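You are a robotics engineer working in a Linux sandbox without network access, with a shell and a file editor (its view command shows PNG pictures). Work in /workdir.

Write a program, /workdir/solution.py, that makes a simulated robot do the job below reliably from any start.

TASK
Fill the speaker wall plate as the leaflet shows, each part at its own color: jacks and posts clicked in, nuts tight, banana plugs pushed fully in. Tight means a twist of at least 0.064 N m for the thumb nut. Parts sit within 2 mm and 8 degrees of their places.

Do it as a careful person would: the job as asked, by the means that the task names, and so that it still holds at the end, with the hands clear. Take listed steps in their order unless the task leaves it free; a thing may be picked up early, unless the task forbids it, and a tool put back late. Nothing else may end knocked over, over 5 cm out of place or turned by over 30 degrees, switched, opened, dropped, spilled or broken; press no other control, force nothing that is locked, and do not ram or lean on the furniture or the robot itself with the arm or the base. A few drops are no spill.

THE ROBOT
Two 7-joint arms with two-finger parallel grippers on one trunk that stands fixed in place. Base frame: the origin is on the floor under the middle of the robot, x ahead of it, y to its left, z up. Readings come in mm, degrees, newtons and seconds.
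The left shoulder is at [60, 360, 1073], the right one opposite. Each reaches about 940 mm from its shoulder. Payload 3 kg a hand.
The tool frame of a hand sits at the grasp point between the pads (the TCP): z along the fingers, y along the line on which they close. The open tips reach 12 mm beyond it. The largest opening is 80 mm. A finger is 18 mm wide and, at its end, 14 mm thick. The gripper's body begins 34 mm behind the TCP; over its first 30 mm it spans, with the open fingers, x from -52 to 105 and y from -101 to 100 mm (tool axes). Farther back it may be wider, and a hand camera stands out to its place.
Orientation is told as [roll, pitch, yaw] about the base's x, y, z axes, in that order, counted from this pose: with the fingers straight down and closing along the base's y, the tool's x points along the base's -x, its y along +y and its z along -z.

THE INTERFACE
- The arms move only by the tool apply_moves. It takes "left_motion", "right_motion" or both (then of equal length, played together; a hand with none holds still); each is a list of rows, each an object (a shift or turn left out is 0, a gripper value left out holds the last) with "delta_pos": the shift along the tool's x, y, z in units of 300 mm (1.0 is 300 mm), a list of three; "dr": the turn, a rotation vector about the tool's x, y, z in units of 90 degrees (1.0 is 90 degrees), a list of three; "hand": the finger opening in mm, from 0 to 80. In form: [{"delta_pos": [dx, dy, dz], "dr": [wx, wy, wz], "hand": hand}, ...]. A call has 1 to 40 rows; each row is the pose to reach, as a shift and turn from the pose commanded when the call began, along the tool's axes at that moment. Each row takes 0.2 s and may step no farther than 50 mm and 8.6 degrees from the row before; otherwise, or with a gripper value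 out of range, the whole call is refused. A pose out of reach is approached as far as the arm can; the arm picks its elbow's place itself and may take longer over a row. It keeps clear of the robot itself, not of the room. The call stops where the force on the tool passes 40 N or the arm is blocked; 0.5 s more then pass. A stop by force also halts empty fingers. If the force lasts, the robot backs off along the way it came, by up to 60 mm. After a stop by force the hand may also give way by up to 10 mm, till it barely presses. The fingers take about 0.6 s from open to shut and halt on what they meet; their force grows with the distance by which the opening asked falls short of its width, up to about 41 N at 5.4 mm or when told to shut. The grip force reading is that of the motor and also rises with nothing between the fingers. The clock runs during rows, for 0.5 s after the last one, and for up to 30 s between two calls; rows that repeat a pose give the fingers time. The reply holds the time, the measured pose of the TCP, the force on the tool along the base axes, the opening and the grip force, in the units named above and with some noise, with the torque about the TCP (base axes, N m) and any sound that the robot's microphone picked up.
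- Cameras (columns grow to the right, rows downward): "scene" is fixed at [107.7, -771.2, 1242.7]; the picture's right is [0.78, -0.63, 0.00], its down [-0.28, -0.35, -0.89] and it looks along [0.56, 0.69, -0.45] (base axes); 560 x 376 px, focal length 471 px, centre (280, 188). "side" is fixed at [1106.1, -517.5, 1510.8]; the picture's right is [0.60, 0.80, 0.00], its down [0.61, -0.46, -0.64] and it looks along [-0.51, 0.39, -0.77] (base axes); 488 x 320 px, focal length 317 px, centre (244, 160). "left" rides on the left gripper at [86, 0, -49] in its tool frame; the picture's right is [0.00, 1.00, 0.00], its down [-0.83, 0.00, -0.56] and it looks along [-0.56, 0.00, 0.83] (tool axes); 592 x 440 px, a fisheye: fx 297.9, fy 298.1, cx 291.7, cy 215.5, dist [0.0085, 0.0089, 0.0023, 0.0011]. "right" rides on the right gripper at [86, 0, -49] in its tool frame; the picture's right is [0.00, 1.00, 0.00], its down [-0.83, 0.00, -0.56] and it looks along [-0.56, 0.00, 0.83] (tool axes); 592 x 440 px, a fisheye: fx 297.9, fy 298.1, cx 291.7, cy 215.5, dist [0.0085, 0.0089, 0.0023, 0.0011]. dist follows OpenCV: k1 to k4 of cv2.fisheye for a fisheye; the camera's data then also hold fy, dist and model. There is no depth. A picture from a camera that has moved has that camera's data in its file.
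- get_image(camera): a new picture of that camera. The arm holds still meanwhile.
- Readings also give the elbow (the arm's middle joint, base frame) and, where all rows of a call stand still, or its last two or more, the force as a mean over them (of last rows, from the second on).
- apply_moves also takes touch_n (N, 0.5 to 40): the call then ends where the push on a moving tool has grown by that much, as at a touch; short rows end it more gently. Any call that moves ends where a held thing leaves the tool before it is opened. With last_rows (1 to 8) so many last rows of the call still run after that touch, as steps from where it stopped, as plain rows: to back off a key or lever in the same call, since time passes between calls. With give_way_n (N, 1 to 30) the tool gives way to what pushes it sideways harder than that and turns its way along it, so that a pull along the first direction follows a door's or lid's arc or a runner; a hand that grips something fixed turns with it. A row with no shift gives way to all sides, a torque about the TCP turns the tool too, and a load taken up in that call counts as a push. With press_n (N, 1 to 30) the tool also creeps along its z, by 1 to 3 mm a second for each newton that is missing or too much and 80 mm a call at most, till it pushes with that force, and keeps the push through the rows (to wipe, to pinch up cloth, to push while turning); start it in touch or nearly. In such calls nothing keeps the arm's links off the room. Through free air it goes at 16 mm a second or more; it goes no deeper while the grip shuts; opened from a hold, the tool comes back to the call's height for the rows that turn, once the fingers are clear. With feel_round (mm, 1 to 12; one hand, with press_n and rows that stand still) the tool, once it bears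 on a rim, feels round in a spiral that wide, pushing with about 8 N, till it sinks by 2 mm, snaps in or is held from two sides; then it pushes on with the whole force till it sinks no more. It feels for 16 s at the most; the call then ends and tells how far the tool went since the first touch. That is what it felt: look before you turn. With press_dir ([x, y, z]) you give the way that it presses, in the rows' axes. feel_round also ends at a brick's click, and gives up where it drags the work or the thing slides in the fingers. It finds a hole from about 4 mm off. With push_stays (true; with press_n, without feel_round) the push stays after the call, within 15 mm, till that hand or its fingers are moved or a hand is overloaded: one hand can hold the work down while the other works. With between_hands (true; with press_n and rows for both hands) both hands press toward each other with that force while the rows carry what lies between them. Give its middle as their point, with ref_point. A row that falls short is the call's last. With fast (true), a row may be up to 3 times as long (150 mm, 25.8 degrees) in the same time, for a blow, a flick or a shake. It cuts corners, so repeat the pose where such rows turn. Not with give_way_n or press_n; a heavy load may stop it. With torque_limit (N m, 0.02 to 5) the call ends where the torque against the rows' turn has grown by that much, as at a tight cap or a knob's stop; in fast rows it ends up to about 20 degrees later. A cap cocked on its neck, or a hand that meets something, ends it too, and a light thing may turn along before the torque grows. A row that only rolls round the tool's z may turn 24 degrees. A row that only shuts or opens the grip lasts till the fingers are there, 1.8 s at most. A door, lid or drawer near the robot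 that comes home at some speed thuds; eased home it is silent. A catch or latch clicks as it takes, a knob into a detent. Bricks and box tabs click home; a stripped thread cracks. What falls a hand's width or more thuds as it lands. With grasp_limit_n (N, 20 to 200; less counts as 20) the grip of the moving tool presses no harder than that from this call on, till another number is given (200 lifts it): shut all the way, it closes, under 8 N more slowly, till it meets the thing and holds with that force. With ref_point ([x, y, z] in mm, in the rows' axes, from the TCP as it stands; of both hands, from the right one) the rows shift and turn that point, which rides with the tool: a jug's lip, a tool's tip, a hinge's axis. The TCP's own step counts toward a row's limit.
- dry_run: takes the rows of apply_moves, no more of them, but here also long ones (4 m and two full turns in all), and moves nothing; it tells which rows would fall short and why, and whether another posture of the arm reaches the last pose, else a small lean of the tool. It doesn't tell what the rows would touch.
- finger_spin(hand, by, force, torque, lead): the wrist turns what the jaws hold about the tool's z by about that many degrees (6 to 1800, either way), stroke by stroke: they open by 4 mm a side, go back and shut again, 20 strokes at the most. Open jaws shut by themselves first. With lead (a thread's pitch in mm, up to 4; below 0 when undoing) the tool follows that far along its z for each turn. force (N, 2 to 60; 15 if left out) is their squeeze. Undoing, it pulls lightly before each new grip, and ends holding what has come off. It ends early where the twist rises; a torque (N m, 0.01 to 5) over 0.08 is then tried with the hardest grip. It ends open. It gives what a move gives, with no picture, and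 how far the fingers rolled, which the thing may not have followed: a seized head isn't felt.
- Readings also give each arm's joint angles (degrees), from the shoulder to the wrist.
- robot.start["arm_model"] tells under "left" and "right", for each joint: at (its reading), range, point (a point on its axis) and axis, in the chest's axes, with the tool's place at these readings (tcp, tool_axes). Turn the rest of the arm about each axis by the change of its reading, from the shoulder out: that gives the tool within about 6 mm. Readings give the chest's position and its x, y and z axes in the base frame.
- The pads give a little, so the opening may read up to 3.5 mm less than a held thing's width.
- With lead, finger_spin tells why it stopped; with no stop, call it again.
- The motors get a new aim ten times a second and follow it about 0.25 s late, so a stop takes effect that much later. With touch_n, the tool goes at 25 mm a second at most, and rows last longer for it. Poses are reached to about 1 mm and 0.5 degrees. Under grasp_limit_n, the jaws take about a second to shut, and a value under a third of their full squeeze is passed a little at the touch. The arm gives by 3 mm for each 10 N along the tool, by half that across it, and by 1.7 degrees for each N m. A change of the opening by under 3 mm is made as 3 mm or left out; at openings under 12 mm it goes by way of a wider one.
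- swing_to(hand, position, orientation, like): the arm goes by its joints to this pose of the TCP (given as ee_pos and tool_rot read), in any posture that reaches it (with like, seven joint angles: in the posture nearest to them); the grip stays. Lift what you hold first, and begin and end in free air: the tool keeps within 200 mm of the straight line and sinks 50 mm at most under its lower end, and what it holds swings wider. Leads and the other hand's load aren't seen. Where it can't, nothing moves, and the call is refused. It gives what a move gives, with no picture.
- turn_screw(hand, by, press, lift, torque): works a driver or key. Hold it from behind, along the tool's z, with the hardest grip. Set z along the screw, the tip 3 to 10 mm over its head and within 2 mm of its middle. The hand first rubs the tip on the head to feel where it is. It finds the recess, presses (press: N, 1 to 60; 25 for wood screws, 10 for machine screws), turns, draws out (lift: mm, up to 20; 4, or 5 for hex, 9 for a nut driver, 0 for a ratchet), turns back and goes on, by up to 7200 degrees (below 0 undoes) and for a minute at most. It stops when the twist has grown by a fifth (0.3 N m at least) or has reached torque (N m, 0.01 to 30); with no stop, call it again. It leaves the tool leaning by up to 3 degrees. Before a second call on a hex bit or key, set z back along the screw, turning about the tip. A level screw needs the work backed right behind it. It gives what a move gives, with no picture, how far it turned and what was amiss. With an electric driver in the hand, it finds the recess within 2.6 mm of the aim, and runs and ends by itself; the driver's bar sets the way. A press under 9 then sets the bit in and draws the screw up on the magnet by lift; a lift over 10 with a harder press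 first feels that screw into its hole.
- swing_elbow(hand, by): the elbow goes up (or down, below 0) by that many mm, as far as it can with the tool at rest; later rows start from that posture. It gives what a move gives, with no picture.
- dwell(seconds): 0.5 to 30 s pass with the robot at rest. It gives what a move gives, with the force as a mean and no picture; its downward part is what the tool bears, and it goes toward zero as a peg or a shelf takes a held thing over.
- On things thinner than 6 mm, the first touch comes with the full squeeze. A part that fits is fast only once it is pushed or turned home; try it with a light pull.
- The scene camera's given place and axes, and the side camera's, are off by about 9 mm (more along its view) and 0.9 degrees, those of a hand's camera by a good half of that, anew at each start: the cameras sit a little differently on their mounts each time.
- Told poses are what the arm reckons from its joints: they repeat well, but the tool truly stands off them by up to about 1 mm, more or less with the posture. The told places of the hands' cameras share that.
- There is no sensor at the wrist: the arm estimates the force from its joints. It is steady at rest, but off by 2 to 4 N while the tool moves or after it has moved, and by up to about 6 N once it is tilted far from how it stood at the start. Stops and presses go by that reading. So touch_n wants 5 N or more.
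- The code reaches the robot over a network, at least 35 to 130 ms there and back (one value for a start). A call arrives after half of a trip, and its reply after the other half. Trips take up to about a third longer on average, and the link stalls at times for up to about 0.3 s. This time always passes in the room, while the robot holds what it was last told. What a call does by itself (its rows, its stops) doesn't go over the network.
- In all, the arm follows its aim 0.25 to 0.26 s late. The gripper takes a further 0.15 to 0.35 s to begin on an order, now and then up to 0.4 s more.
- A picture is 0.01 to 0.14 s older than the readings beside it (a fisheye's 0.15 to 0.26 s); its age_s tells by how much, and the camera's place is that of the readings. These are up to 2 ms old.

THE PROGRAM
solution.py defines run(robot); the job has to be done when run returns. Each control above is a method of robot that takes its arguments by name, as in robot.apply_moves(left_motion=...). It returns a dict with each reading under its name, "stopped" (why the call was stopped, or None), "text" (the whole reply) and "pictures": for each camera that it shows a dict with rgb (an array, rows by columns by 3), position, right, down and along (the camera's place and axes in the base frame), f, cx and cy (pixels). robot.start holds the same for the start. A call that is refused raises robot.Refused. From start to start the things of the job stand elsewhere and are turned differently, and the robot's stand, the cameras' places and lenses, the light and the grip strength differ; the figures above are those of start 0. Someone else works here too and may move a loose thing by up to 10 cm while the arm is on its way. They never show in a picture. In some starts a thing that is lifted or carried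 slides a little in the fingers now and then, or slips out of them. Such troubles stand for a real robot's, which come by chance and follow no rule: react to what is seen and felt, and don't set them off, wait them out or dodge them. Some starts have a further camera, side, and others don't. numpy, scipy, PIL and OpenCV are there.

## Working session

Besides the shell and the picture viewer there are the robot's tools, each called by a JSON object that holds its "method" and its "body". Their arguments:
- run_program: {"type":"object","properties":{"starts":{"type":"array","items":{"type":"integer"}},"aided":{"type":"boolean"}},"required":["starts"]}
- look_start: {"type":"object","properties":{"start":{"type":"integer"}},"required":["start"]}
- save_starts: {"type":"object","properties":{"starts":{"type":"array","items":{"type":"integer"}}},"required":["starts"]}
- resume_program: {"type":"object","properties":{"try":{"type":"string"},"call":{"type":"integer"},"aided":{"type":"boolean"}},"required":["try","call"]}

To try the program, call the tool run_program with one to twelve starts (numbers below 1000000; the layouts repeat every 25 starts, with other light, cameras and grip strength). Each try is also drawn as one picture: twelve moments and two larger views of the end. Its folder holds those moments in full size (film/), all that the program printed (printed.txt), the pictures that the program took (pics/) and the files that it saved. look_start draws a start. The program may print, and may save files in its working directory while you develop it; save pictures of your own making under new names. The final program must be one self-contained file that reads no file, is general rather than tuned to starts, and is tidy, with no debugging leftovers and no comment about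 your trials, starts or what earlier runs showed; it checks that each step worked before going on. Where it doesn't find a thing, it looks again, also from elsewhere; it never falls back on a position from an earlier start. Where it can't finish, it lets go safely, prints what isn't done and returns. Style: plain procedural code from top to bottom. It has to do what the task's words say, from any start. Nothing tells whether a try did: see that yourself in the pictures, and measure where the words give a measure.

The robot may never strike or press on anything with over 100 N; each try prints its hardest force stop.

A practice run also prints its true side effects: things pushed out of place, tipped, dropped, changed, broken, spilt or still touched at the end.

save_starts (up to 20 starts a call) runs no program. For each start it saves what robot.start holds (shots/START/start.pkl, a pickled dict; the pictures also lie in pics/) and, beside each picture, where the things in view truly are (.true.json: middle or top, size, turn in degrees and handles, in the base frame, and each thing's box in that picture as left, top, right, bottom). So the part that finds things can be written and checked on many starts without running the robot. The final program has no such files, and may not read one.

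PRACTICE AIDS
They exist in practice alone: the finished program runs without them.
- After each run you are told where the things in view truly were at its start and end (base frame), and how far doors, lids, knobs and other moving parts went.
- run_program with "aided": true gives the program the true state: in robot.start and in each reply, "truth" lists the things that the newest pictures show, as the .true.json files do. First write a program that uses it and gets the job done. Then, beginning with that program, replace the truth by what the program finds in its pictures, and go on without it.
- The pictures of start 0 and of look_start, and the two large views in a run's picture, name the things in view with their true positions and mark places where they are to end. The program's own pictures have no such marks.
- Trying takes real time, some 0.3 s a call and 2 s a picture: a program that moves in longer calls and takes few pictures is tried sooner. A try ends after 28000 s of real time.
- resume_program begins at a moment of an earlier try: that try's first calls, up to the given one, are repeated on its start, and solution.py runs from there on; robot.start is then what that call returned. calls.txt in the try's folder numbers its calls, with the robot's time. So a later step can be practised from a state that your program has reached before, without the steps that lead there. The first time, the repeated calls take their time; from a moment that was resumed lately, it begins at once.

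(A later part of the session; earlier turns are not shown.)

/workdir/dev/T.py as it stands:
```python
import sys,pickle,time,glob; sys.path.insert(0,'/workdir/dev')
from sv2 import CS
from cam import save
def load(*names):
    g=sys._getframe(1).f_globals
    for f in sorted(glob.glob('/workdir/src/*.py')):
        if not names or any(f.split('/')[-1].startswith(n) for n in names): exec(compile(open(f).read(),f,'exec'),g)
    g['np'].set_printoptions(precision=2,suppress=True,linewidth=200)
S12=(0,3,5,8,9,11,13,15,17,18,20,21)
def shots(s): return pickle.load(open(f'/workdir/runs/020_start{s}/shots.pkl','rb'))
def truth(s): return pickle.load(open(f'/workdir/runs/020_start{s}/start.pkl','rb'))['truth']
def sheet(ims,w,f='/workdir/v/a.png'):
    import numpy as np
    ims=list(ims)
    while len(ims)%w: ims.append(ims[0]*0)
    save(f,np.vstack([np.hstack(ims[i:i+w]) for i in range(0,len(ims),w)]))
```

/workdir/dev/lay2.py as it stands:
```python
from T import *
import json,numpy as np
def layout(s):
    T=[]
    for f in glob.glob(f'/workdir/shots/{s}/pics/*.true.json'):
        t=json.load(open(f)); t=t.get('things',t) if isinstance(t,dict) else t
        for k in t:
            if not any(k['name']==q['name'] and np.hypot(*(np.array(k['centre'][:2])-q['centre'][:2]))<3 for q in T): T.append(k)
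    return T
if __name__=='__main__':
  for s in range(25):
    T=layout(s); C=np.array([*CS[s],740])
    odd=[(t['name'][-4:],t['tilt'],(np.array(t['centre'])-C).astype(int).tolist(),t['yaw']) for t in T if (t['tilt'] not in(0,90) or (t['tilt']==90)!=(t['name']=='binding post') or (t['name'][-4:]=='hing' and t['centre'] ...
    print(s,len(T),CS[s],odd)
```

```bash
cd /workdir && for r in 025 026 027 028 029 030; do echo == $r; grep -vE "  mv " runs/${r}_start22/log.txt | cut -c1-230 | tail -32; done | head -190
```

```text
== 025
1 go r [ 708.9 -242.8  827.4] err [ 0.1 -0.6 -0.6] [ 0.   0.1 -0.1] F [2.2, 0.0, -0.3] Tz -0.09 o 17.0 39.1 t 320.9 rt 3 
2 go r [ 709.2 -242.5  823.8] err [ 0.4 -0.3 -0.2] [ 0.   0.1 -0.2] F [1.0, -0.4, 1.0] Tz -0.03 o 17.0 39.4 t 321.9 rt 5 
3 go r [ 708.5 -242.3  823.6] err [ 0.3 -0.1  2.6] [-0.  -0.1 -0.1] F [1.8, 0.6, 4.9] Tz 0.01 o 17.0 39.6 t 322.8 rt 6 
4 go r [ 708.5 -242.3  823.5] err [ 0.9 -0.1  5.5] [-0.  -0.2 -0.2] F [0.5, 0.0, 10.4] Tz 0.03 o 17.0 38.9 t 323.7 rt 8 
   T {'name': 'insulating bushing', 'centre': [710.0, -242.0, 786.0], 'yaw': 97.0, 'tilt': 0, 'foot_top_z': [778.0, 793.0]}
   T {'name': 'thumb nut', 'centre': [710.0, -242.0, 812.0], 'yaw': -111.0, 'tilt': 1, 'foot_top_z': [803.0, 820.0]}
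   T {'name': 'binding post', 'centre': [710.0, -242.0, 795.0], 'yaw': -30.0, 'tilt': 1, 'foot_top_z': [772.0, 817.0]}
6 go r [ 708.6 -242.3  823.4] err [ 1.2 -0.1  6.4] [-0.  -0.2 -0.2] F [-0.3, -0.5, 12.3] Tz 0.03 o 17.0 38.9 t 324.7 rt 11 
7 go r [ 708.9 -242.2  823.4] err [1.7 0.  7.4] [-0.  -0.2 -0.2] F [-0.8, -0.5, 14.0] Tz 0.03 o 17.0 39.2 t 325.7 rt 13 
8 go r [ 709.1 -242.2  823.1] err [2.1 0.  8.1] [-0.  -0.4 -0.2] F [0.0, -1.1, 15.1] Tz 0.03 o 17.0 39.4 t 326.6 rt 14 
9 go r [ 709.  -242.2  823. ] err [2.2 0.  9. ] [ 0.1 -0.5 -0.1] F [0.7, -0.2, 15.0] Tz 0.04 o 17.0 38.4 t 327.6 rt 16 
10 go r [ 708.8 -242.4  822.3] err [ 2.4 -0.2 10.3] [ 0.1 -0.5 -0.1] F [-1.1, -0.4, 17.5] Tz 0.06 o 17.0 38.7 t 328.5 rt 18 
11 go r [ 709.  -242.3  822.2] err [ 3.  -0.1 12.2] [ 0.1 -0.5 -0.2] F [-1.7, -0.7, 20.8] Tz 0.05 o 17.0 39.1 t 329.5 rt 19 
   T {'name': 'insulating bushing', 'centre': [710.0, -242.0, 786.0], 'yaw': 97.0, 'tilt': 0, 'foot_top_z': [778.0, 793.0]}
   T {'name': 'thumb nut', 'centre': [710.0, -242.0, 810.0], 'yaw': -111.0, 'tilt': 0, 'foot_top_z': [802.0, 819.0]}
   T {'name': 'binding post', 'centre': [710.0, -242.0, 793.0], 'yaw': -30.0, 'tilt': 0, 'foot_top_z': [771.0, 816.0]}
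13 go r [ 708.6 -242.6  822.6] err [-0.2 -0.4 -0.4] [ 0.   0.1 -0.1] F [-0.2, 0.3, 0.2] Tz 0.05 o 17.0 39.0 t 331.2 rt 24 
14 grip r [ 708.6 -242.6  822.6] err [-0.2 -0.4 -0.4] [ 0.   0.1 -0.2] F [-0.4, 0.3, -0.3] Tz 0.05 o 25.2 0.0 t 332.7 rt 26 
   T {'name': 'insulating bushing', 'centre': [709.0, -242.0, 786.0], 'yaw': 97.0, 'tilt': 0, 'foot_top_z': [778.0, 793.0]}
   T {'name': 'thumb nut', 'centre': [709.0, -242.0, 811.0], 'yaw': -111.0, 'tilt': 0, 'foot_top_z': [802.0, 819.0]}
   T {'name': 'binding post', 'centre': [709.0, -242.0, 793.0], 'yaw': -31.0, 'tilt': 0, 'foot_top_z': [771.0, 816.0]}
== 026
1 go r [ 709.6 -242.5  807.8] err [ 0.  -0.3 -0.2] [-0.2 -0.   0.2] F [0.8, 0.0, 1.3] Tz 0.06 o 25.2 0.1 t 334.4 rt 1 
2 grip r [ 709.7 -242.5  807.8] err [ 0.1 -0.3 -0.2] [-0.2 -0.1  0.2] F [0.9, 0.1, 1.2] Tz 0.06 o 17.6 19.5 t 336.0 rt 4 
3 grip r [ 709.7 -242.5  807.8] err [ 0.1 -0.3 -0.2] [-0.2 -0.1  0.1] F [1.0, -0.1, 1.4] Tz 0.06 o 17.2 38.9 t 337.2 rt 8 
   T {'name': 'insulating bushing', 'centre': [710.0, -242.0, 786.0], 'yaw': 97.0, 'tilt': 0, 'foot_top_z': [778.0, 793.0]}
   T {'name': 'thumb nut', 'centre': [709.0, -242.0, 811.0], 'yaw': -111.0, 'tilt': 0, 'foot_top_z': [802.0, 819.0]}
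   T {'name': 'binding post', 'centre': [709.0, -242.0, 794.0], 'yaw': -31.0, 'tilt': 0, 'foot_top_z': [771.0, 816.0]}
5 go r [ 709.6 -242.7  813.9] err [ 0.  -0.5 -0.1] [-0.2 -0.   0.2] F [0.9, 0.1, -0.1] Tz 0.05 o 17.2 38.9 t 338.4 rt 12 
6 go r [ 709.7 -242.7  811.7] err [ 0.1 -0.5 -0.3] [-0.2 -0.1  0.1] F [1.0, -0.2, -0.7] Tz 0.05 o 17.2 39.3 t 339.4 rt 14 
   T {'name': 'insulating bushing', 'centre': [710.0, -242.0, 786.0], 'yaw': 97.0, 'tilt': 0, 'foot_top_z': [778.0, 793.0]}
   T {'name': 'thumb nut', 'centre': [709.0, -242.0, 814.0], 'yaw': -111.0, 'tilt': 0, 'foot_top_z': [806.0, 823.0]}
   T {'name': 'binding post', 'centre': [710.0, -242.0, 797.0], 'yaw': -31.0, 'tilt': 0, 'foot_top_z': [775.0, 820.0]}
8 go r [ 710.2 -242.4  808. ] err [ 3.1 -0.2 13. ] [-0.2 -0.3  0.1] F [2.1, 0.6, 0.5] Tz 0.08 o 17.2 39.0 t 342.0 rt 21 ['heard: snap', "stopped in row 9 (right hand): the force on the tool changed by as much as was asked; the com
   T {'name': 'insulating bushing', 'centre': [710.0, -242.0, 786.0], 'yaw': 97.0, 'tilt': 0, 'foot_top_z': [778.0, 793.0]}
   T {'name': 'thumb nut', 'centre': [710.0, -242.0, 811.0], 'yaw': -111.0, 'tilt': 0, 'foot_top_z': [802.0, 819.0]}
   T {'name': 'binding post', 'centre': [710.0, -242.0, 794.0], 'yaw': -31.0, 'tilt': 0, 'foot_top_z': [771.0, 816.0]}
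10 grip r [ 709.2 -241.8  808.1] err [-1.   0.6  0.1] [-0.  -0.   0.1] F [1.5, 0.1, -0.4] Tz 0.1 o 25.2 0.0 t 343.5 rt 24 
   T {'name': 'insulating bushing', 'centre': [710.0, -242.0, 786.0], 'yaw': 97.0, 'tilt': 0, 'foot_top_z': [778.0, 793.0]}
   T {'name': 'thumb nut', 'centre': [710.0, -242.0, 811.0], 'yaw': -111.0, 'tilt': 0, 'foot_top_z': [802.0, 819.0]}
   T {'name': 'binding post', 'centre': [710.0, -242.0, 794.0], 'yaw': -31.0, 'tilt': 0, 'foot_top_z': [771.0, 816.0]}
== 027
27 go r [ 709.4 -242.7  866.4] err [-0.6 -0.5 -0.6] [0.1 0.  0. ] F [-0.3, -0.3, -0.7] Tz 0.09 o 25.2 0.0 t 396.2 rt 88 
28 go r [ 709.5 -417.4  848.9] err [-0.5 -0.4 -1.1] [0.4 0.2 0.4] F [0.2, -0.2, 0.6] Tz 0.06 o 25.2 0.1 t 397.6 rt 89 
29 go r [ 709.8 -417.3  789. ] err [-0.2 -0.3 -1. ] [ 0.3  0.2 -0.1] F [0.3, 0.4, 0.3] Tz 0.05 o 25.2 0.0 t 398.9 rt 91 
30 grip r [ 709.8 -417.3  789. ] err [-0.2 -0.3 -1. ] [ 0.3  0.2 -0.1] F [0.3, 0.2, 0.4] Tz 0.04 o 11.8 39.1 t 400.2 rt 92 
31 go r [ 709.5 -417.   819.4] err [-0.5  0.  -0.6] [ 0.3  0.2 -0.1] F [-0.2, 0.6, 0.4] Tz -0.03 o 11.8 39.4 t 401.4 rt 94 
32 go r [ 709.9 -417.5  889. ] err [-0.1 -0.5 -1. ] [ 0.3  0.3 -0.1] F [0.5, 0.0, -1.4] Tz 0.07 o 11.8 39.4 t 402.3 rt 96 
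33 go r [ 709.5 -242.3  878.9] err [-0.5 -0.1 -0.6] [ 0.4  0.2 -0. ] F [-0.2, 0.7, 0.5] Tz 0.05 o 11.8 39.5 t 403.9 rt 98 
   T {'name': 'insulating bushing', 'centre': [710.0, -242.0, 786.0], 'yaw': 97.0, 'tilt': 0, 'foot_top_z': [778.0, 793.0]}
   T {'name': 'banana plug', 'centre': [710.0, -242.0, 856.0], 'yaw': -90.0, 'tilt': 0, 'foot_top_z': [831.0, 882.0]}
   T {'name': 'thumb nut', 'centre': [710.0, -242.0, 811.0], 'yaw': -119.0, 'tilt': 0, 'foot_top_z': [802.0, 819.0]}
   T {'name': 'binding post', 'centre': [710.0, -242.0, 794.0], 'yaw': -31.0, 'tilt': 0, 'foot_top_z': [771.0, 816.0]}
35 touch r [ 710.1 -242.4  848.5] err [ 0.1 -0.2 14. ] [ 0.3  0.2 -0.1] F [1.0, 0.7, 1.0] Tz 0.03 o 11.8 39.6 t 408.3 rt 109 ["stopped in row 19 (right hand): the force on the tool changed by as much as was asked; the commanded po
   T {'name': 'insulating bushing', 'centre': [710.0, -242.0, 786.0], 'yaw': 97.0, 'tilt': 0, 'foot_top_z': [778.0, 793.0]}
   T {'name': 'banana plug', 'centre': [710.0, -242.0, 826.0], 'yaw': -90.0, 'tilt': 0, 'foot_top_z': [800.0, 851.0]}
   T {'name': 'thumb nut', 'centre': [710.0, -242.0, 811.0], 'yaw': -119.0, 'tilt': 0, 'foot_top_z': [802.0, 819.0]}
   T {'name': 'binding post', 'centre': [710.0, -242.0, 794.0], 'yaw': -31.0, 'tilt': 0, 'foot_top_z': [771.0, 816.0]}
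37 touch r [ 710.2 -242.4  848.5] err [ 0.1  0.  20. ] [0. 0. 0.] F [1.1, 0.2, -0.1] Tz 0.07 o 11.8 39.0 t 409.7 rt 113 ["stopped in row 4 (right hand): the force on the tool changed by as much as was asked; the commanded pose now
   T {'name': 'insulating bushing', 'centre': [710.0, -242.0, 786.0], 'yaw': 97.0, 'tilt': 0, 'foot_top_z': [778.0, 793.0]}
   T {'name': 'banana plug', 'centre': [710.0, -242.0, 826.0], 'yaw': -90.0, 'tilt': 0, 'foot_top_z': [800.0, 851.0]}
   T {'name': 'thumb nut', 'centre': [710.0, -242.0, 811.0], 'yaw': -119.0, 'tilt': 0, 'foot_top_z': [802.0, 819.0]}
   T {'name': 'binding post', 'centre': [710.0, -242.0, 794.0], 'yaw': -31.0, 'tilt': 0, 'foot_top_z': [771.0, 816.0]}
39 touch r [ 710.6 -242.5  848.3] err [ 0.4 -0.1 19.8] [0. 0. 0.] F [0.6, 0.8, 0.4] Tz 0.07 o 11.8 38.7 t 411.4 rt 118 ['heard: pop', "stopped in row 6 (right hand): the force on the tool changed by as much as was asked; the comma
   T {'name': 'insulating bushing', 'centre': [709.0, -242.0, 786.0], 'yaw': 97.0, 'tilt': 0, 'foot_top_z': [778.0, 793.0]}
   T {'name': 'banana plug', 'centre': [710.0, -242.0, 826.0], 'yaw': -90.0, 'tilt': 1, 'foot_top_z': [800.0, 851.0]}
   T {'name': 'thumb nut', 'centre': [710.0, -242.0, 811.0], 'yaw': -119.0, 'tilt': 0, 'foot_top_z': [802.0, 819.0]}
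   T {'name': 'binding post', 'centre': [710.0, -242.0, 794.0], 'yaw': -31.0, 'tilt': 0, 'foot_top_z': [771.0, 816.0]}
41 grip r [ 709.8 -242.6  848.3] err [-0.8 -0.1  0. ] [0. 0. 0.] F [0.4, 1.1, -0.2] Tz 0.03 o 25.8 0.0 t 412.6 rt 123 
42 go r [ 709.9 -242.9  887.7] err [-0.7 -0.4 -0.6] [0. 0. 0.] F [0.5, 0.1, 0.4] Tz -0.02 o 25.8 0.1 t 413.4 rt 124 
   T {'name': 'insulating bushing', 'centre': [709.0, -242.0, 786.0], 'yaw': 97.0, 'tilt': 0, 'foot_top_z': [778.0, 793.0]}
   T {'name': 'banana plug', 'centre': [709.0, -242.0, 826.0], 'yaw': -90.0, 'tilt': 0, 'foot_top_z': [800.0, 851.0]}
   T {'name': 'thumb nut', 'centre': [709.0, -242.0, 811.0], 'yaw': -119.0, 'tilt': 0, 'foot_top_z': [802.0, 819.0]}
   T {'name': 'binding post', 'centre': [709.0, -242.0, 793.0], 'yaw': -30.0, 'tilt': 0, 'foot_top_z': [771.0, 816.0]}
== 028
1 go r [ 709.8 -242.5  815.2] err [ -0.2  -0.3 -52.8] [ 0.1  0.  10.1] F [1.5, 0.5, 0.1] Tz -0.06 o 25.2 0.1 t 387.6 rt 1 
2 go r [ 709.9 -242.5  811.2] err [ -0.1  -0.3 -52.8] [ 0.1  0.  10.1] F [0.3, 0.6, 0.8] Tz 0.04 o 25.2 0.1 t 389.0 rt 3 
3 go r [ 710.1 -242.2  806.6] err [  0.1   0.  -53.4] [ 0.1  0.  10.1] F [0.6, -0.3, 0.7] Tz 0.11 o 25.2 0.0 t 390.3 rt 4 
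4 go r [ 709.9 -242.7  803.2] err [ -0.1  -0.5 -52.8] [ 0.1  0.  10.1] F [0.6, 0.6, 1.2] Tz 0.09 o 25.2 0.1 t 391.7 rt 5 
5 go r [ 709.9 -242.4  800.5] err [ -0.1  -0.2 -52.5] [ 0.1  0.  10.1] F [-0.1, 1.1, 0.5] Tz 0.02 o 25.2 0.0 t 393.0 rt 6 
6 go r [ 709.8 -242.5  799.5] err [ -0.2  -0.3 -52.5] [ 0.1  0.  10.1] F [0.9, 1.0, 0.5] Tz 0.06 o 25.2 0.0 t 394.2 rt 7 
7 go r [ 709.8 -242.5  798.6] err [ -0.2  -0.3 -52.4] [ 0.1  0.  10.1] F [2.1, 1.0, 0.1] Tz 0.03 o 25.2 0.1 t 395.3 rt 8 
8 go r [ 710.  -242.3  797.5] err [  0.   -0.1 -52.5] [ 0.1  0.  10.1] F [1.9, 0.1, 0.4] Tz 0.02 o 25.2 0.0 t 396.4 rt 9 
9 go r [ 710.  -242.3  797.4] err [  0.   -0.1 -51.6] [ 0.   0.  10.1] F [1.4, 0.0, 2.7] Tz 0.01 o 25.2 0.2 t 397.6 rt 10 
10 go r [ 710.  -242.3  797.4] err [  0.1  -0.1 -50.6] [ 0.   0.  10.1] F [0.5, -0.4, 5.0] Tz 0.0 o 25.2 0.1 t 398.7 rt 11 
11 go r [ 710.  -242.3  797.4] err [  0.4  -0.1 -49.6] [ 0.   0.  10.1] F [-0.3, -0.5, 6.9] Tz 0.02 o 25.2 0.1 t 399.9 rt 12 
12 go r [ 710.  -242.3  797.4] err [  0.6  -0.1 -48.6] [ 0.   0.  10.1] F [-1.3, -0.5, 8.9] Tz 0.01 o 25.2 0.0 t 401.0 rt 13 
13 go r [ 710.  -242.3  797.4] err [  0.9  -0.1 -47.6] [ 0.   0.  10.1] F [0.3, -1.4, 10.1] Tz 0.03 o 25.2 0.2 t 402.2 rt 14 
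14 go r [ 710.  -242.3  797.4] err [  1.1  -0.1 -46.6] [ 0.  -0.1 10.1] F [0.8, 0.1, 11.5] Tz 0.03 o 25.2 0.0 t 403.3 rt 16 
15 go r [ 710.  -242.3  797.4] err [  1.4  -0.1 -45.6] [ 0.  -0.1 10.1] F [0.1, -0.2, 13.5] Tz 0.03 o 25.2 0.0 t 404.4 rt 17 
   T {'name': 'insulating bushing', 'centre': [710.0, -242.0, 786.0], 'yaw': 97.0, 'tilt': 0, 'foot_top_z': [778.0, 793.0]}
   T {'name': 'thumb nut', 'centre': [710.0, -242.0, 811.0], 'yaw': -119.0, 'tilt': 0, 'foot_top_z': [802.0, 819.0]}
   T {'name': 'binding post', 'centre': [710.0, -242.0, 794.0], 'yaw': -31.0, 'tilt': 0, 'foot_top_z': [771.0, 816.0]}
17 go r [ 710.  -242.3  797.4] err [  0.6  -0.1 -48.6] [ 0.   0.  10.1] F [-1.4, -0.3, 8.9] Tz 0.01 o 25.2 0.0 t 405.9 rt 21 
18 go r [ 710.  -242.3  797.4] err [  0.1  -0.1 -50.6] [ 0.   0.  10.1] F [0.5, -0.2, 5.1] Tz 0.02 o 25.2 0.0 t 407.2 rt 22 
19 go r [ 710.  -242.3  797.4] err [  0.   -0.1 -51.6] [ 0.   0.  10.1] F [1.5, 0.1, 3.1] Tz 0.0 o 25.2 0.2 t 408.3 rt 23 
20 go r [ 709.9 -242.3  797.4] err [ -0.1  -0.1 -52.6] [ 0.1  0.  10.1] F [2.1, 0.2, 0.9] Tz 0.03 o 25.2 0.1 t 409.5 rt 24 
21 go r [ 709.6 -242.4  798.4] err [ -0.4  -0.2 -52.6] [ 0.1  0.  10.1] F [1.3, 0.0, 0.7] Tz -0.03 o 25.2 0.1 t 410.6 rt 26 
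22 go r [ 709.7 -242.4  799.5] err [ -0.3  -0.2 -52.5] [ 0.1  0.  10.1] F [1.1, 0.7, 0.0] Tz 0.05 o 25.2 0.2 t 411.8 rt 27 
23 go r [ 709.8 -242.4  800.2] err [ -0.2  -0.2 -52.8] [ 0.1  0.  10.1] F [1.5, 0.0, -0.4] Tz 0.06 o 25.2 0.0 t 412.9 rt 28 
24 go r [ 709.6 -242.5  801.8] err [ -0.4  -0.3 -53.2] [ 0.1  0.  10.1] F [0.7, 0.2, 0.5] Tz 0.01 o 25.2 0.1 t 414.1 rt 29 
   T {'name': 'insulating bushing', 'centre': [710.0, -242.0, 786.0], 'yaw': 97.0, 'tilt': 0, 'foot_top_z': [778.0, 793.0]}
   T {'name': 'thumb nut', 'centre': [710.0, -242.0, 811.0], 'yaw': -119.0, 'tilt': 0, 'foot_top_z': [802.0, 819.0]}
   T {'name': 'binding post', 'centre': [710.0, -242.0, 794.0], 'yaw': -31.0, 'tilt': 0, 'foot_top_z': [771.0, 816.0]}
== 029
1 go r [ 709.8 -242.7  867.6] err [-0.2 -0.5 -0.4] [ 0.3  0.2 -0.1] F [-0.1, 0.5, 0.2] Tz -0.12 o 11.8 38.7 t 406.2 rt 3 
2 go r [ 709.9 -242.6  863.7] err [-0.1 -0.4 -0.3] [ 0.3  0.2 -0.1] F [-0.2, 1.1, 0.1] Tz -0.14 o 11.8 39.6 t 407.6 rt 5 
3 go r [ 709.8 -242.6  859.7] err [-0.2 -0.4 -0.3] [ 0.3  0.2 -0.1] F [-0.3, 1.0, -0.3] Tz -0.09 o 11.8 39.0 t 408.9 rt 7 
4 go r [ 709.5 -242.6  856.1] err [-0.5 -0.4  0.1] [ 0.3  0.2 -0.1] F [0.5, 0.0, -0.2] Tz 0.0 o 11.8 39.3 t 410.2 rt 9 
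5 go r [ 709.8 -242.5  852.5] err [-0.2 -0.3 -0.5] [ 0.3  0.2 -0.1] F [0.4, 0.7, 0.3] Tz 0.02 o 11.8 39.1 t 411.6 rt 11 
6 go r [ 709.8 -242.7  851.5] err [-0.2 -0.5 -0.5] [ 0.3  0.2 -0.1] F [1.3, 0.7, -0.4] Tz 0.02 o 11.8 38.8 t 412.7 rt 12 
7 go r [ 710.  -242.6  850.4] err [ 0.  -0.4 -0.6] [ 0.3  0.2 -0.1] F [1.6, 0.9, 0.6] Tz 0.0 o 11.8 39.2 t 413.9 rt 14 
8 go r [ 709.8 -242.5  849.4] err [-0.2 -0.3 -0.6] [ 0.3  0.2 -0.1] F [1.8, 0.1, 0.6] Tz 0.0 o 11.8 38.7 t 415.0 rt 15 
9 go r [ 710.  -242.8  848.5] err [ 0.  -0.6 -0.5] [ 0.3  0.2 -0.1] F [1.8, 0.7, -0.5] Tz 0.02 o 11.8 39.2 t 416.2 rt 17 
10 go r [ 710.1 -242.7  848.4] err [ 0.2 -0.5  0.4] [ 0.3  0.2 -0.1] F [1.6, 0.5, 1.9] Tz 0.0 o 11.8 38.4 t 417.3 rt 18 
11 go r [ 710.1 -242.7  848.4] err [ 0.5 -0.5  1.4] [ 0.3  0.2 -0.1] F [1.1, 0.3, 3.8] Tz 0.0 o 11.8 38.0 t 418.5 rt 21 
12 go r [ 710.  -242.6  848.4] err [ 0.6 -0.4  2.4] [ 0.2  0.1 -0.1] F [2.3, -0.4, 4.9] Tz 0.01 o 11.8 39.0 t 419.6 rt 23 
13 go r [ 709.9 -242.6  848.4] err [ 0.8 -0.4  3.4] [ 0.2  0.1 -0.1] F [1.7, 0.0, 5.2] Tz 0.01 o 11.8 38.5 t 420.8 rt 25 
14 go r [ 710.  -242.5  848.4] err [ 1.1 -0.3  4.4] [ 0.2  0.1 -0.1] F [1.0, -0.4, 8.7] Tz 0.01 o 11.8 39.3 t 421.9 rt 28 
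15 go r [ 709.9 -242.6  848.4] err [ 1.3 -0.4  5.4] [ 0.3 -0.  -0.1] F [1.9, 0.8, 10.2] Tz 0.01 o 11.8 38.7 t 423.0 rt 31 
   T {'name': 'insulating bushing', 'centre': [710.0, -242.0, 786.0], 'yaw': 97.0, 'tilt': 0, 'foot_top_z': [778.0, 793.0]}
   T {'name': 'banana plug', 'centre': [710.0, -242.0, 826.0], 'yaw': -90.0, 'tilt': 0, 'foot_top_z': [800.0, 851.0]}
   T {'name': 'thumb nut', 'centre': [710.0, -242.0, 811.0], 'yaw': -119.0, 'tilt': 0, 'foot_top_z': [802.0, 819.0]}
   T {'name': 'binding post', 'centre': [710.0, -242.0, 794.0], 'yaw': -31.0, 'tilt': 0, 'foot_top_z': [771.0, 816.0]}
17 go r [ 710.1 -242.6  848.4] err [ 0.7 -0.4  2.4] [ 0.3  0.2 -0.1] F [0.2, 0.7, 5.4] Tz 0.02 o 11.8 38.6 t 424.4 rt 36 
18 go r [ 710.2 -242.5  848.4] err [ 0.3 -0.3  0.4] [ 0.3  0.2 -0.1] F [1.6, 1.0, 1.7] Tz 0.02 o 11.8 39.3 t 425.8 rt 39 
19 go r [ 710.1 -242.5  848.4] err [ 0.1 -0.3 -0.6] [ 0.3  0.2 -0.1] F [1.8, 1.1, -0.6] Tz 0.03 o 11.8 39.0 t 426.9 rt 41 
20 go r [ 710.1 -242.5  849.2] err [ 0.1 -0.3 -0.8] [ 0.3  0.2 -0.1] F [1.4, 1.2, -1.0] Tz 0.03 o 11.8 39.1 t 428.1 rt 44 
21 go r [ 710.3 -242.4  850.3] err [ 0.3 -0.2 -0.7] [ 0.3  0.2 -0.1] F [1.2, 1.2, -1.4] Tz 0.05 o 11.8 39.2 t 429.2 rt 46 
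22 go r [ 710.  -242.4  851.1] err [ 0.  -0.2 -0.9] [ 0.3  0.2 -0.1] F [1.7, 0.1, -1.2] Tz -0.01 o 11.8 39.2 t 430.4 rt 47 
23 go r [ 710.  -242.3  852.2] err [ 0.  -0.1 -0.8] [ 0.3  0.2 -0.1] F [0.5, 1.0, -0.2] Tz 0.03 o 11.8 38.6 t 431.5 rt 49 
24 go r [ 710.  -242.4  854.5] err [ 0.  -0.2 -0.5] [ 0.3  0.2 -0.1] F [1.4, 0.8, -0.6] Tz -0.01 o 11.8 39.4 t 432.6 rt 51 
   T {'name': 'insulating bushing', 'centre': [710.0, -242.0, 786.0], 'yaw': 97.0, 'tilt': 0, 'foot_top_z': [778.0, 793.0]}
   T {'name': 'banana plug', 'centre': [710.0, -242.0, 832.0], 'yaw': -90.0, 'tilt': 0, 'foot_top_z': [806.0, 857.0]}
   T {'name': 'thumb nut', 'centre': [710.0, -242.0, 811.0], 'yaw': -119.0, 'tilt': 0, 'foot_top_z': [802.0, 819.0]}
   T {'name': 'binding post', 'centre': [710.0, -242.0, 794.0], 'yaw': -31.0, 'tilt': 0, 'foot_top_z': [771.0, 816.0]}
== 030
1 go r [ 710.1 -242.5  851.5] err [ 0.1 -0.3 -0.5] [ 0.3  0.2 -0.1] F [0.5, 0.3, 0.1] Tz 0.0 o 11.8 38.5 t 407.4 rt 5 
2 go r [ 710.1 -242.9  848.3] err [ 0.2 -0.7  0.3] [ 0.3  0.2 -0.1] F [0.5, 0.7, 1.9] Tz 0.04 o 11.8 39.3 t 409.4 rt 9 
3 go r [ 709.9 -242.7  848.3] err [ 0.9 -0.5  3.3] [ 0.2  0.1 -0.1] F [0.2, -0.8, 9.3] Tz 0.01 o 11.8 39.0 t 411.1 rt 14 
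4 go r [ 709.9 -242.8  848.3] err [ 1.4 -0.6  5.3] [ 0.3 -0.  -0.1] F [0.7, 0.5, 12.2] Tz 0.01 o 11.8 38.5 t 412.6 rt 17 
5 go r [ 709.8 -242.7  848.3] err [ 1.9 -0.5  7.3] [ 0.3 -0.2 -0.1] F [1.7, -0.2, 15.2] Tz -0.01 o 11.8 39.0 t 414.2 rt 20 
6 go r [ 709.9 -242.6  848.3] err [ 2.6 -0.4  9.3] [ 0.3 -0.2 -0.1] F [0.8, -0.5, 17.3] Tz 0.0 o 11.8 39.0 t 415.7 rt 23 
7 go r [ 709.8 -242.7  848.3] err [ 3.  -0.5 11.3] [ 0.3 -0.4 -0.1] F [2.9, -0.1, 19.0] Tz 0.06 o 11.8 38.9 t 417.3 rt 27 
8 go r [ 709.9 -242.6  847.9] err [ 3.7 -0.4 12.9] [ 0.2 -0.6 -0.1] F [0.7, -0.7, 23.7] Tz 0.03 o 11.8 39.2 t 418.8 rt 30 
9 go r [ 709.6 -242.2  847. ] err [ 3.9  0.  14. ] [ 0.2 -0.7 -0.1] F [1.2, -1.8, 23.6] Tz 0.02 o 11.8 39.0 t 420.4 rt 34 
10 go r [ 709.3 -242.3  845.9] err [ 4.2 -0.1 14.9] [ 0.2 -0.8 -0.1] F [3.0, -2.0, 24.4] Tz -0.02 o 11.8 38.6 t 421.9 rt 38 
   T {'name': 'insulating bushing', 'centre': [710.0, -242.0, 786.0], 'yaw': 97.0, 'tilt': 0, 'foot_top_z': [778.0, 793.0]}
   T {'name': 'banana plug', 'centre': [710.0, -242.0, 826.0], 'yaw': -90.0, 'tilt': 0, 'foot_top_z': [800.0, 851.0]}
   T {'name': 'thumb nut', 'centre': [710.0, -242.0, 811.0], 'yaw': -119.0, 'tilt': 0, 'foot_top_z': [802.0, 819.0]}
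   T {'name': 'binding post', 'centre': [710.0, -242.0, 794.0], 'yaw': -31.0, 'tilt': 0, 'foot_top_z': [771.0, 816.0]}
12 go r [ 709.5 -242.2  845.9] err [1.9 0.  5.9] [ 0.1 -0.4 -0.1] F [2.6, -1.8, 11.3] Tz -0.03 o 11.8 38.7 t 423.9 rt 43 
13 go r [ 709.4 -242.2  847.4] err [-0.5  0.  -0.6] [ 0.2  0.2 -0.1] F [0.8, 0.3, 0.4] Tz -0.03 o 11.8 39.2 t 425.9 rt 47 
14 go r [ 709.5 -242.3  849.9] err [-0.5 -0.1 -0.1] [ 0.2  0.2 -0.1] F [0.7, 0.3, 1.0] Tz -0.06 o 11.8 39.3 t 427.2 rt 51 
15 go r [ 709.5 -242.   850.6] err [-0.5  0.2 -0.4] [ 0.2  0.2 -0.1] F [1.0, -0.2, 0.4] Tz -0.02 o 11.8 39.4 t 428.3 rt 53 
16 go r [ 709.4 -242.2  851.8] err [-0.6  0.  -0.2] [ 0.2  0.2 -0.1] F [0.5, 0.4, 0.7] Tz -0.01 o 11.8 38.7 t 429.5 rt 55 
17 go r [ 709.3 -242.2  848. ] err [-0.7  0.  -0.5] [ 0.2  0.2 -0.1] F [0.5, 0.3, -0.4] Tz 0.02 o 11.8 38.6 t 430.2 rt 57 
18 grip r [ 709.4 -242.1  848.1] err [-0.6  0.1 -0.4] [ 0.2  0.2 -0.1] F [0.5, 0.2, -0.3] Tz 0.01 o 60.3 0.1 t 431.6 rt 59 
19 go r [ 689.  -242.6  899.3] err [-1.  -0.4 -0.7] [ 0.2  0.1 -0.1] F [0.9, -0.3, 0.3] Tz -0.03 o 60.3 0.0 t 432.5 rt 60 
20 go r [ 659.4 -242.3  849.9] err [-0.6 -0.1 -0.1] [-0.   0.3  0.3] F [1.7, 1.6, 0.0] Tz -0.14 o 60.3 0.0 t 434.5 rt 62 
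   T {'name': 'insulating bushing', 'centre': [710.0, -242.0, 786.0], 'yaw': 97.0, 'tilt': 0, 'foot_top_z': [778.0, 793.0]}
   T {'name': 'banana plug', 'centre': [710.0, -242.0, 826.0], 'yaw': -90.0, 'tilt': 0, 'foot_top_z': [800.0, 851.0]}
   T {'name': 'thumb nut', 'centre': [710.0, -242.0, 811.0], 'yaw': -119.0, 'tilt': 0, 'foot_top_z': [802.0, 819.0]}
   T {'name': 'binding post', 'centre': [710.0, -242.0, 794.0], 'yaw': -31.0, 'tilt': 0, 'foot_top_z': [771.0, 816.0]}
```

```bash
cd /workdir && head -62 runs/027_start22/log.txt | grep -vE "bushing" | sed -e "s/'name': //; s/'centre': //; s/'foot_top_z'.*//" | cut -c1-170 | head -44; grep -n "torque_limit" -B6 -A6 runs/027_start22/solution.py | tail -30
```

```text
1 go r [ 710.1 -242.   826.5] err [ 0.1  0.2 -0.5] [-0.   0.1  0. ] F [0.3, 0.4, -0.7] Tz -0.02 o 25.2 0.1 t 345.4 rt 1 
2 grip r [ 710.2 -242.3  826.6] err [ 0.2 -0.1 -0.4] [-0.   0.1 -0.1] F [-0.1, 0.5, -0.3] Tz -0.04 o 17.0 19.2 t 347.0 rt 3 
     shut Tz [-0.18, -0.04, -0.04] [0.2, 0.5, -0.1] [0.0, 0.1, 9.9] False
3 roll15 yaw -4.7 r [ 710.2 -242.3  826.5]  F [0.9, -0.5, 0.7] Tz 0.09 o 17.0 19.3 t 350.2 rt 10 
     turned Tz [0.04, 0.15, 0.08] [0.8, -0.7, 0.7] [0.1, 0.1, -4.7] False
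4 grip r [ 710.2 -242.3  826.5] err [ 0.2 -0.1 -0.5] [ 0.1  0.1 -0.2] F [0.8, -0.8, 0.6] Tz -0.08 o 25.2 0.1 t 353.2 rt 16 
     open Tz [0.05, 0.14, -0.08] [0.9, -0.9, 0.5] [0.1, 0.1, -5.2] False
   T {'thumb nut', [710.0, -242.0, 811.0], 'yaw': -119.0, 'tilt': 0, 
   T {'binding post', [710.0, -242.0, 794.0], 'yaw': -31.0, 'tilt': 0, 
6 roll-15 yaw 10.1 r [ 710.1 -241.6  826.7]  F [-0.7, 0.2, 1.8] Tz -0.05 o 25.2 0.1 t 355.6 rt 20 
7 grip r [ 710.3 -242.3  826.8] err [ 0.3 -0.1 -0.2] [ 0.1  0.1 -0.1] F [0.7, 1.0, -0.2] Tz -0.04 o 17.2 18.4 t 356.9 rt 22 
     shut Tz [-0.21, -0.04, -0.04] [0.4, 1.2, -0.2] [0.1, 0.1, 9.9] False
8 roll15 yaw -4.8 r [ 710.2 -242.3  826.7]  F [1.2, 0.2, -0.5] Tz 0.17 o 17.0 18.0 t 360.2 rt 28 
     turned Tz [-0.13, 0.12, 0.16] [1.4, 0.1, -0.6] [0.1, 0.1, -4.8] False
9 grip r [ 710.2 -242.3  826.7] err [ 0.2 -0.1 -0.3] [ 0.1 -0.   0.2] F [1.5, 0.1, -0.6] Tz 0.02 o 25.2 0.1 t 363.2 rt 32 
     open Tz [-0.11, 0.1, 0.03] [1.3, -0.2, -0.5] [0.1, 0.0, -4.8] False
   T {'thumb nut', [710.0, -242.0, 811.0], 'yaw': -119.0, 'tilt': 0, 
   T {'binding post', [710.0, -242.0, 794.0], 'yaw': -31.0, 'tilt': 0, 
11 roll-15 yaw 10.3 r [ 709.9 -241.8  827.3]  F [0.0, 0.7, -0.2] Tz -0.04 o 25.2 0.0 t 365.5 rt 36 
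12 grip r [ 709.6 -242.3  827.1] err [-0.4 -0.1  0.1] [0.1 0.  0.2] F [0.4, 0.5, 0.1] Tz 0.04 o 17.2 18.6 t 367.1 rt 38 
     shut Tz [-0.14, 0.02, 0.04] [0.1, 0.4, -0.1] [0.1, 0.0, 10.2] False
13 roll15 yaw -4.5 r [ 709.4 -242.3  827.1]  F [0.1, 0.3, -0.9] Tz 0.19 o 17.0 17.9 t 370.4 rt 44 
     turned Tz [-0.03, -0.11, 0.18] [0.1, 0.3, -0.9] [0.2, 0.0, -4.5] False
14 grip r [ 709.4 -242.3  827.1] err [-0.6 -0.1  0.1] [ 0.2 -0.   0. ] F [0.6, 0.1, -0.7] Tz 0.03 o 25.2 0.1 t 373.1 rt 49 
     open Tz [-0.03, -0.07, 0.03] [0.6, -0.2, -0.8] [0.2, 0.0, -5.0] False
   T {'thumb nut', [710.0, -242.0, 811.0], 'yaw': -119.0, 'tilt': 0, 
   T {'binding post', [710.0, -242.0, 794.0], 'yaw': -31.0, 'tilt': 0, 
16 roll-15 yaw 10.2 r [ 709.8 -242.1  827.1]  F [0.5, 0.7, 0.0] Tz -0.02 o 25.2 0.1 t 375.5 rt 54 
17 grip r [ 710.  -242.4  827.3] err [ 0.  -0.2  0.3] [0.1 0.  0.1] F [-0.4, 0.8, 0.9] Tz -0.04 o 17.2 18.2 t 376.8 rt 56 
     shut Tz [-0.19, -0.03, -0.04] [-0.5, 0.5, 0.7] [0.1, 0.0, 10.1] False
18 roll15 yaw -4.6 r [ 709.8 -242.3  827.3]  F [-0.1, 0.4, -0.3] Tz 0.27 o 17.0 18.4 t 380.1 rt 63 
     turned Tz [-0.1, -0.03, 0.26] [0.0, 0.4, 0.1] [0.1, 0.0, -4.6] False
19 grip r [ 709.8 -242.3  827.2] err [-0.2 -0.1  0.2] [ 0.1 -0.  -0.1] F [-0.5, 0.6, 0.1] Tz 0.09 o 25.2 0.1 t 382.8 rt 67 
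     open Tz [-0.16, -0.06, 0.09] [-0.2, 0.6, -0.1] [0.1, 0.0, -5.1] False
   T {'thumb nut', [710.0, -242.0, 811.0], 'yaw': -119.0, 'tilt': 0, 
   T {'binding post', [710.0, -242.0, 794.0], 'yaw': -31.0, 'tilt': 0, 
21 roll-15 yaw 10.2 r [ 710.1 -242.9  827.2]  F [0.9, 0.2, 0.7] Tz 0.0 o 25.2 0.0 t 385.4 rt 71 
22 grip r [ 710.  -242.3  827.4] err [ 0.  -0.1  0.4] [ 0.1  0.  -0.1] F [0.1, 0.7, 3.0] Tz -0.03 o 17.2 18.1 t 386.7 rt 74 
     shut Tz [-0.04, 0.02, -0.03] [0.4, 0.7, 3.0] [0.1, 0.0, 9.9] False
23 roll15 yaw -4.7 r [ 709.6 -242.3  827.2]  F [-0.4, 0.0, -1.5] Tz 0.31 o 17.0 17.7 t 390.0 rt 79 
     turned Tz [-0.04, -0.14, 0.29] [-0.7, -0.2, -1.4] [0.1, 0.0, -4.6] False
24 grip r [ 709.6 -242.3  827.2] err [-0.4 -0.1  0.2] [ 0.1 -0.  -0.1] F [-0.4, -0.4, -1.6] Tz 0.14 o 25.2 0.0 t 393.0 rt 84 
     open Tz [-0.05, -0.12, 0.14] [-0.2, -0.2, -1.5] [0.1, 0.0, -5.1] False
   T {'thumb nut', [710.0, -242.0, 811.0], 'yaw': -119.0, 'tilt': 0, 
```

```bash
cd /workdir && cat dev/t18.py | head -40; cat dev/t19.py; cat dev/f1.py; cat dev/ed.py; ls dev shots | tr '\n' ' '; grep -vE "  mv " runs/036_start18/log.txt | tail -28 | cut -c1-200
```

```text
from T import *
from lay2 import layout
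load()
import os
det={}
for f in 'ab': det.update(pickle.load(open(f'det{f}.pkl','rb')))
det[22]=(0,0,pickle.load(open('/workdir/runs/034_start22/s0052.pkl','rb')).bulky,pickle.load(open('/workdir/runs/034_start22/s0052.pkl','rb')).loose)
def mkjob(s):
    C=np.array([*CS[s],740.]); kit=body(FIXTURES,C,EYE)
    arms=[Record(name=n,shoulder=np.array([60,y,1073.])) for n,y in(('left',360),('right',-360))]
    goals=[Record(kind='jack',colour=c,hole=h) for c,h in zip((PURPLE,BLUE,GREEN),JACK_HOLES)]+[Record(kind=k,colour=WHITE if k=='bushing' else RED if h[0]>0 else BLACK,hole=h) for k in list(KINDS)[1:] for h in POST_HOLES]
    job=Record(kit=kit,arms=arms,goals=goals,fitted=[],loose=[],doubt=0,failures=[],chance=np.random.default_rng(0),edges=(np.array([-232,-600]),np.array([400,364])))
    job.bulky=[body([box(-10,285,60,214,WHITE,58)],C+[165,0,0],turn(27*Y)),body([box(0,150,150,56)],C+[10,-502,0],EYE)]
    if s in det:
        job.bulky=det[s][2]; job.loose=[part_at('jack',p.colour,p.p,p.R) for p in det[s][3] if p.kind=='jack']
    for t in layout(s):
        k={'binding post':'post','thumb nut':'nut','insulating bushing':'bushing','banana plug':'plug'}[t['name']]
        R=turn((t['yaw']+YAW)*Z)@turn(t['tilt']*Y); c=np.array(t['centre'],float)
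        p=part_at(k,WHITE if k=='bushing' else RED,c-R[:,2]*{'post':.5,'nut':8.6,'bushing':.8,'plug':6.5}[k],R)
        if t['tilt']==90: p.p[2]=748.5
        job.loose.append(p)
    return job
YAW=180
if __name__=='__main__':
  for s in (0,8,13):
    for t in layout(s):
        if t['tilt']==90:
            p=min(det[s][3],key=lambda p:norm(p.p-t['centre'])); print(t['yaw'],round(heading(p.R[:,2])),end=' | ')
from t18 import *
import t18
from collections import Counter
t18.can_travel=lambda *a:True
cnt=Counter()
for s in map(int,sys.argv[1].split(',')) if len(sys.argv)>1 else range(25):
    job=mkjob(s); t0=time.time(); o=[]
    for a in job.arms: a.R=DOWN
    for p in job.loose: p.share=p.match=1
    for k in KINDS:
      while any(p.kind==k for p in job.loose):
        parts=[p for p in job.loose if p.kind==k]
        pl=next(ranked_options(job,parts,job.arms),None)
        if pl is None:
            o+=[f'{k}{(middle_of(p)-job.kit.p).astype(int)[:2]}@{heading(p.R[:,2]):.0f} NONE' for p in parts]; job.loose=[p for p in job.loose if p.kind!=k]; continue
        part=pl.part; c=(middle_of(part)-job.kit.p).astype(int); job.loose=[p for p in job.loose if p is not part]
        room=clearance(pl.p,pl.R,pl.opening,[job.kit]+job.loose,740)
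        cnt[part.kind,pl.then]+=1
        sk=math.degrees(math.asin(min(1,abs(pl.R[:,1]@part.R[:,2]))))
        if (pl.then=='move' and (15<sk<75 or pl.cost>45)) or pl.room<0 or (pl.then=='fit' and pl.cost>10): o.append(f"{part.kind}{c[0]},{c[1]} {pl.arm.name[0]} {pl.then[:4]}/{pl.style[:3]} sk{sk:.0f} lean{angle_between(-Z,pl.R[:,2]):.0f} tw{twist_of(pl.arm,pl.p,pl.R):.0f} room{room:.1f}/{pl.room:.0f} o{pl.opening:.0f}/{pl.width:.0f}")
    print(s,'%.0fs'%(time.time()-t0),' | '.join(o),flush=True)
print(cnt)
from V import *
from collections import Counter
job=pickle.load(open('/workdir/runs/034_start22/s0164.pkl','rb'))
print(job.kit.p,[(b.p-job.kit.p,b.solids[0].half) for b in job.bulky])
for p in job.loose: print(p.kind,NAMES[p.colour],p.p-job.kit.p,round(heading(p.R[:,2])))
part=[p for p in job.loose if p.kind=='jack'][0]
O=list(options_for(job,part,job.arms)); print(len(O),Counter((o.arm.name,o.style,o.then) for o in O))
for o in sorted(O,key=lambda o:o.cost)[:15]:
    c=between_pads(part,o.p,o.R)
    print(o.style,'%.0f'%o.cost,o.R[:,2],c and (c[1:],clearance(c[0],o.R,c[2]+4,[job.kit]+[p for p in job.loose if p is not part],740),[clearance(c[0]+h*Z,o.R,c[2]+4,job.bulky,0) for h in (0,50,140)]))
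a=job.arms[0]
for lean in range(0,71,10):
    out=unit(level(part.p-a.shoulder)); R=oriented(heading(out),-lean*cross(Z,out)); print(lean,R[:,2],stretch(a,part.p+5*Z,R),stretch(a,part.p+145*Z,R))
import glob
def sub(m,a,b,all=False):
    f=glob.glob(f'/workdir/src/{m}*.py')[0] if m.isdigit() else m
    s=open(f).read(); assert a in s,(f,a); assert all or s.count(a)==1,(f,a,s.count(a)); open(f,'w').write(s.replace(a,b))
dev: T.py V.py a.log b.log ba.py ba2.py ba8.pkl base0.py base1.py cal.pkl cam.py debug.py det.pkl deta.bak deta.pkl detb.pkl detx.pkl e1.py e10.py e11.py e12.py e13.py e14.py e15.py e16.py e17.py e18.py e19.py e2.py e20.py e21.py e22.py e23.py e24.py e25.py e26.py e27.py e28.py e3.py e4.py e5.py e6.py e7.py e8.py e9.py ed.py edgefit.py f1.py far.py fitfix.py fitk.py fitk2.py fitparts.py fs.py h1.py h2.py h3.py h4.py h5.py hand.py kdata.pkl lay.py lay2.py lg lg.sh p1.py p2.py px.pkl r1.py sv.py sv2.py sv3.py t1.py t10.py t11.py t12.py t13.py t14.py t15.py t16.py t17.py t18.py t19.py t2.py t20.py t3.py t4.py t5.py t6.py t7.py t8.py t9.py u1.py u2.py vs.py x_dry.py x_mini.py x_nut.py  shots: 0 1 10 11 12 13 14 15 16 17 18 19 2 20 21 22 23 24 3 4 5 6 7 8 9 225 t364/567    Tz shut [-0.07, -0.07] F [0.6, 0.4, -0.7] rot [0.1, -0.1, 24.2] grip 17.5 o 17.3 z 827.3
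228 t370/576    Tz turned [-0.13, -0.13] F [0.2, 1.3, -1.7] rot [-0.1, 0.1, -5.4] grip 17.8 o 17.3 z 827.4
231 t373/579    Tz open [-0.26, -0.26] F [0.0, 1.6, -1.1] rot [0.0, 0.1, -5.7] grip 0.1 o 25.3 z 827.4
232 t373/581    T depth 4.8 force 20 angle 30: -0.06 0.13 [('insul', 786.0, 162.0, 0), ('bindi', 793.0, -150.0, 0), ('thumb', 811.0, -27.0, 0)]
233 t375/582 STEP goals 1 held [None, None]
234 t375/582 option right black plug top fit [ 509. -464.  791.] lean 0 twist -2 open 24/12 cost 0.5 room 42
238 t380/589 again black plug [  21.4 -273.1   20.3] tilt 1 head 0 share 0.46 match 0.64 | true off [ 0.9  0.9 -0.4] tilt 0 yaw 90.0
239 t380/590 option right black plug top fit [ 509. -464.  790.] lean 0 twist -2 open 24/12 cost 0.5 room 41
244 t389/598 STEP goals 1 held [None, ('plug', 'fit')]
247 t392/605 held plug match 0.39 shift [-0.53 -0.32  0.03] turn [-0.05 -0.93  0.  ] tilt 1 | true off [ 0.1  0.6 -0.8] tilt 0 yaw 125.0
247 t392/605 marks 0.97 [-0.33 -0.33  0.08] [ 0.02  0.01 -0.09]
249 t398/612 lowered -0.1 [-0.34 -0.33 -0.  ]
250 t399/615 SETBACK a post was heard to come loose
250 t399/615 STEP goals 1 held [None, ('plug', 'fit')]
255 t407/627 lowered 18.4 [ 0.16 -0.24  0.  ]
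257 t418/642 felt -0.0 [ 1.61 -3.37 -0.  ]
259 t421/645 STEP goals 1 held [None, None]
262 t424/649 marks 0.90 [-0.4   0.26 -0.  ] [ 0.02 -0.01 -0.01]
270 t438/667 STEP goals 1 held [None, None]
271 t438/667 option right black plug top fit [ 513. -467.  790.] lean 0 twist 9 open 25/12 cost 1.1 room 45
275 t442/673 again black plug [  22.2 -274.1   20.1] tilt 1 head 0 share 0.33 match 0.57 | true off [ 0.2  0.9 -0.2] tilt 0 yaw 88.0
276 t442/674 option right black plug top fit [ 510. -465.  790.] lean 0 twist -17 open 25/13 cost 1.1 room 35
281 t451/681 STEP goals 1 held [None, ('plug', 'fit')]
284 t455/688 held plug match 0.44 shift [-0.77 -0.01 -0.19] turn [ 0.02  0.18 -0.  ] tilt 0 | true off [-0.6 -0.3 -1.1] tilt 0 yaw 177.0
284 t455/688 marks 0.95 [-0.11  0.74  0.15] [ 0.01  0.01 -0.05]
286 t461/695 lowered -0.2 [ 0.2   0.08 -0.  ]
289 t465/700 STEP goals 1 held [None, None]
290 t468/702 END []
```

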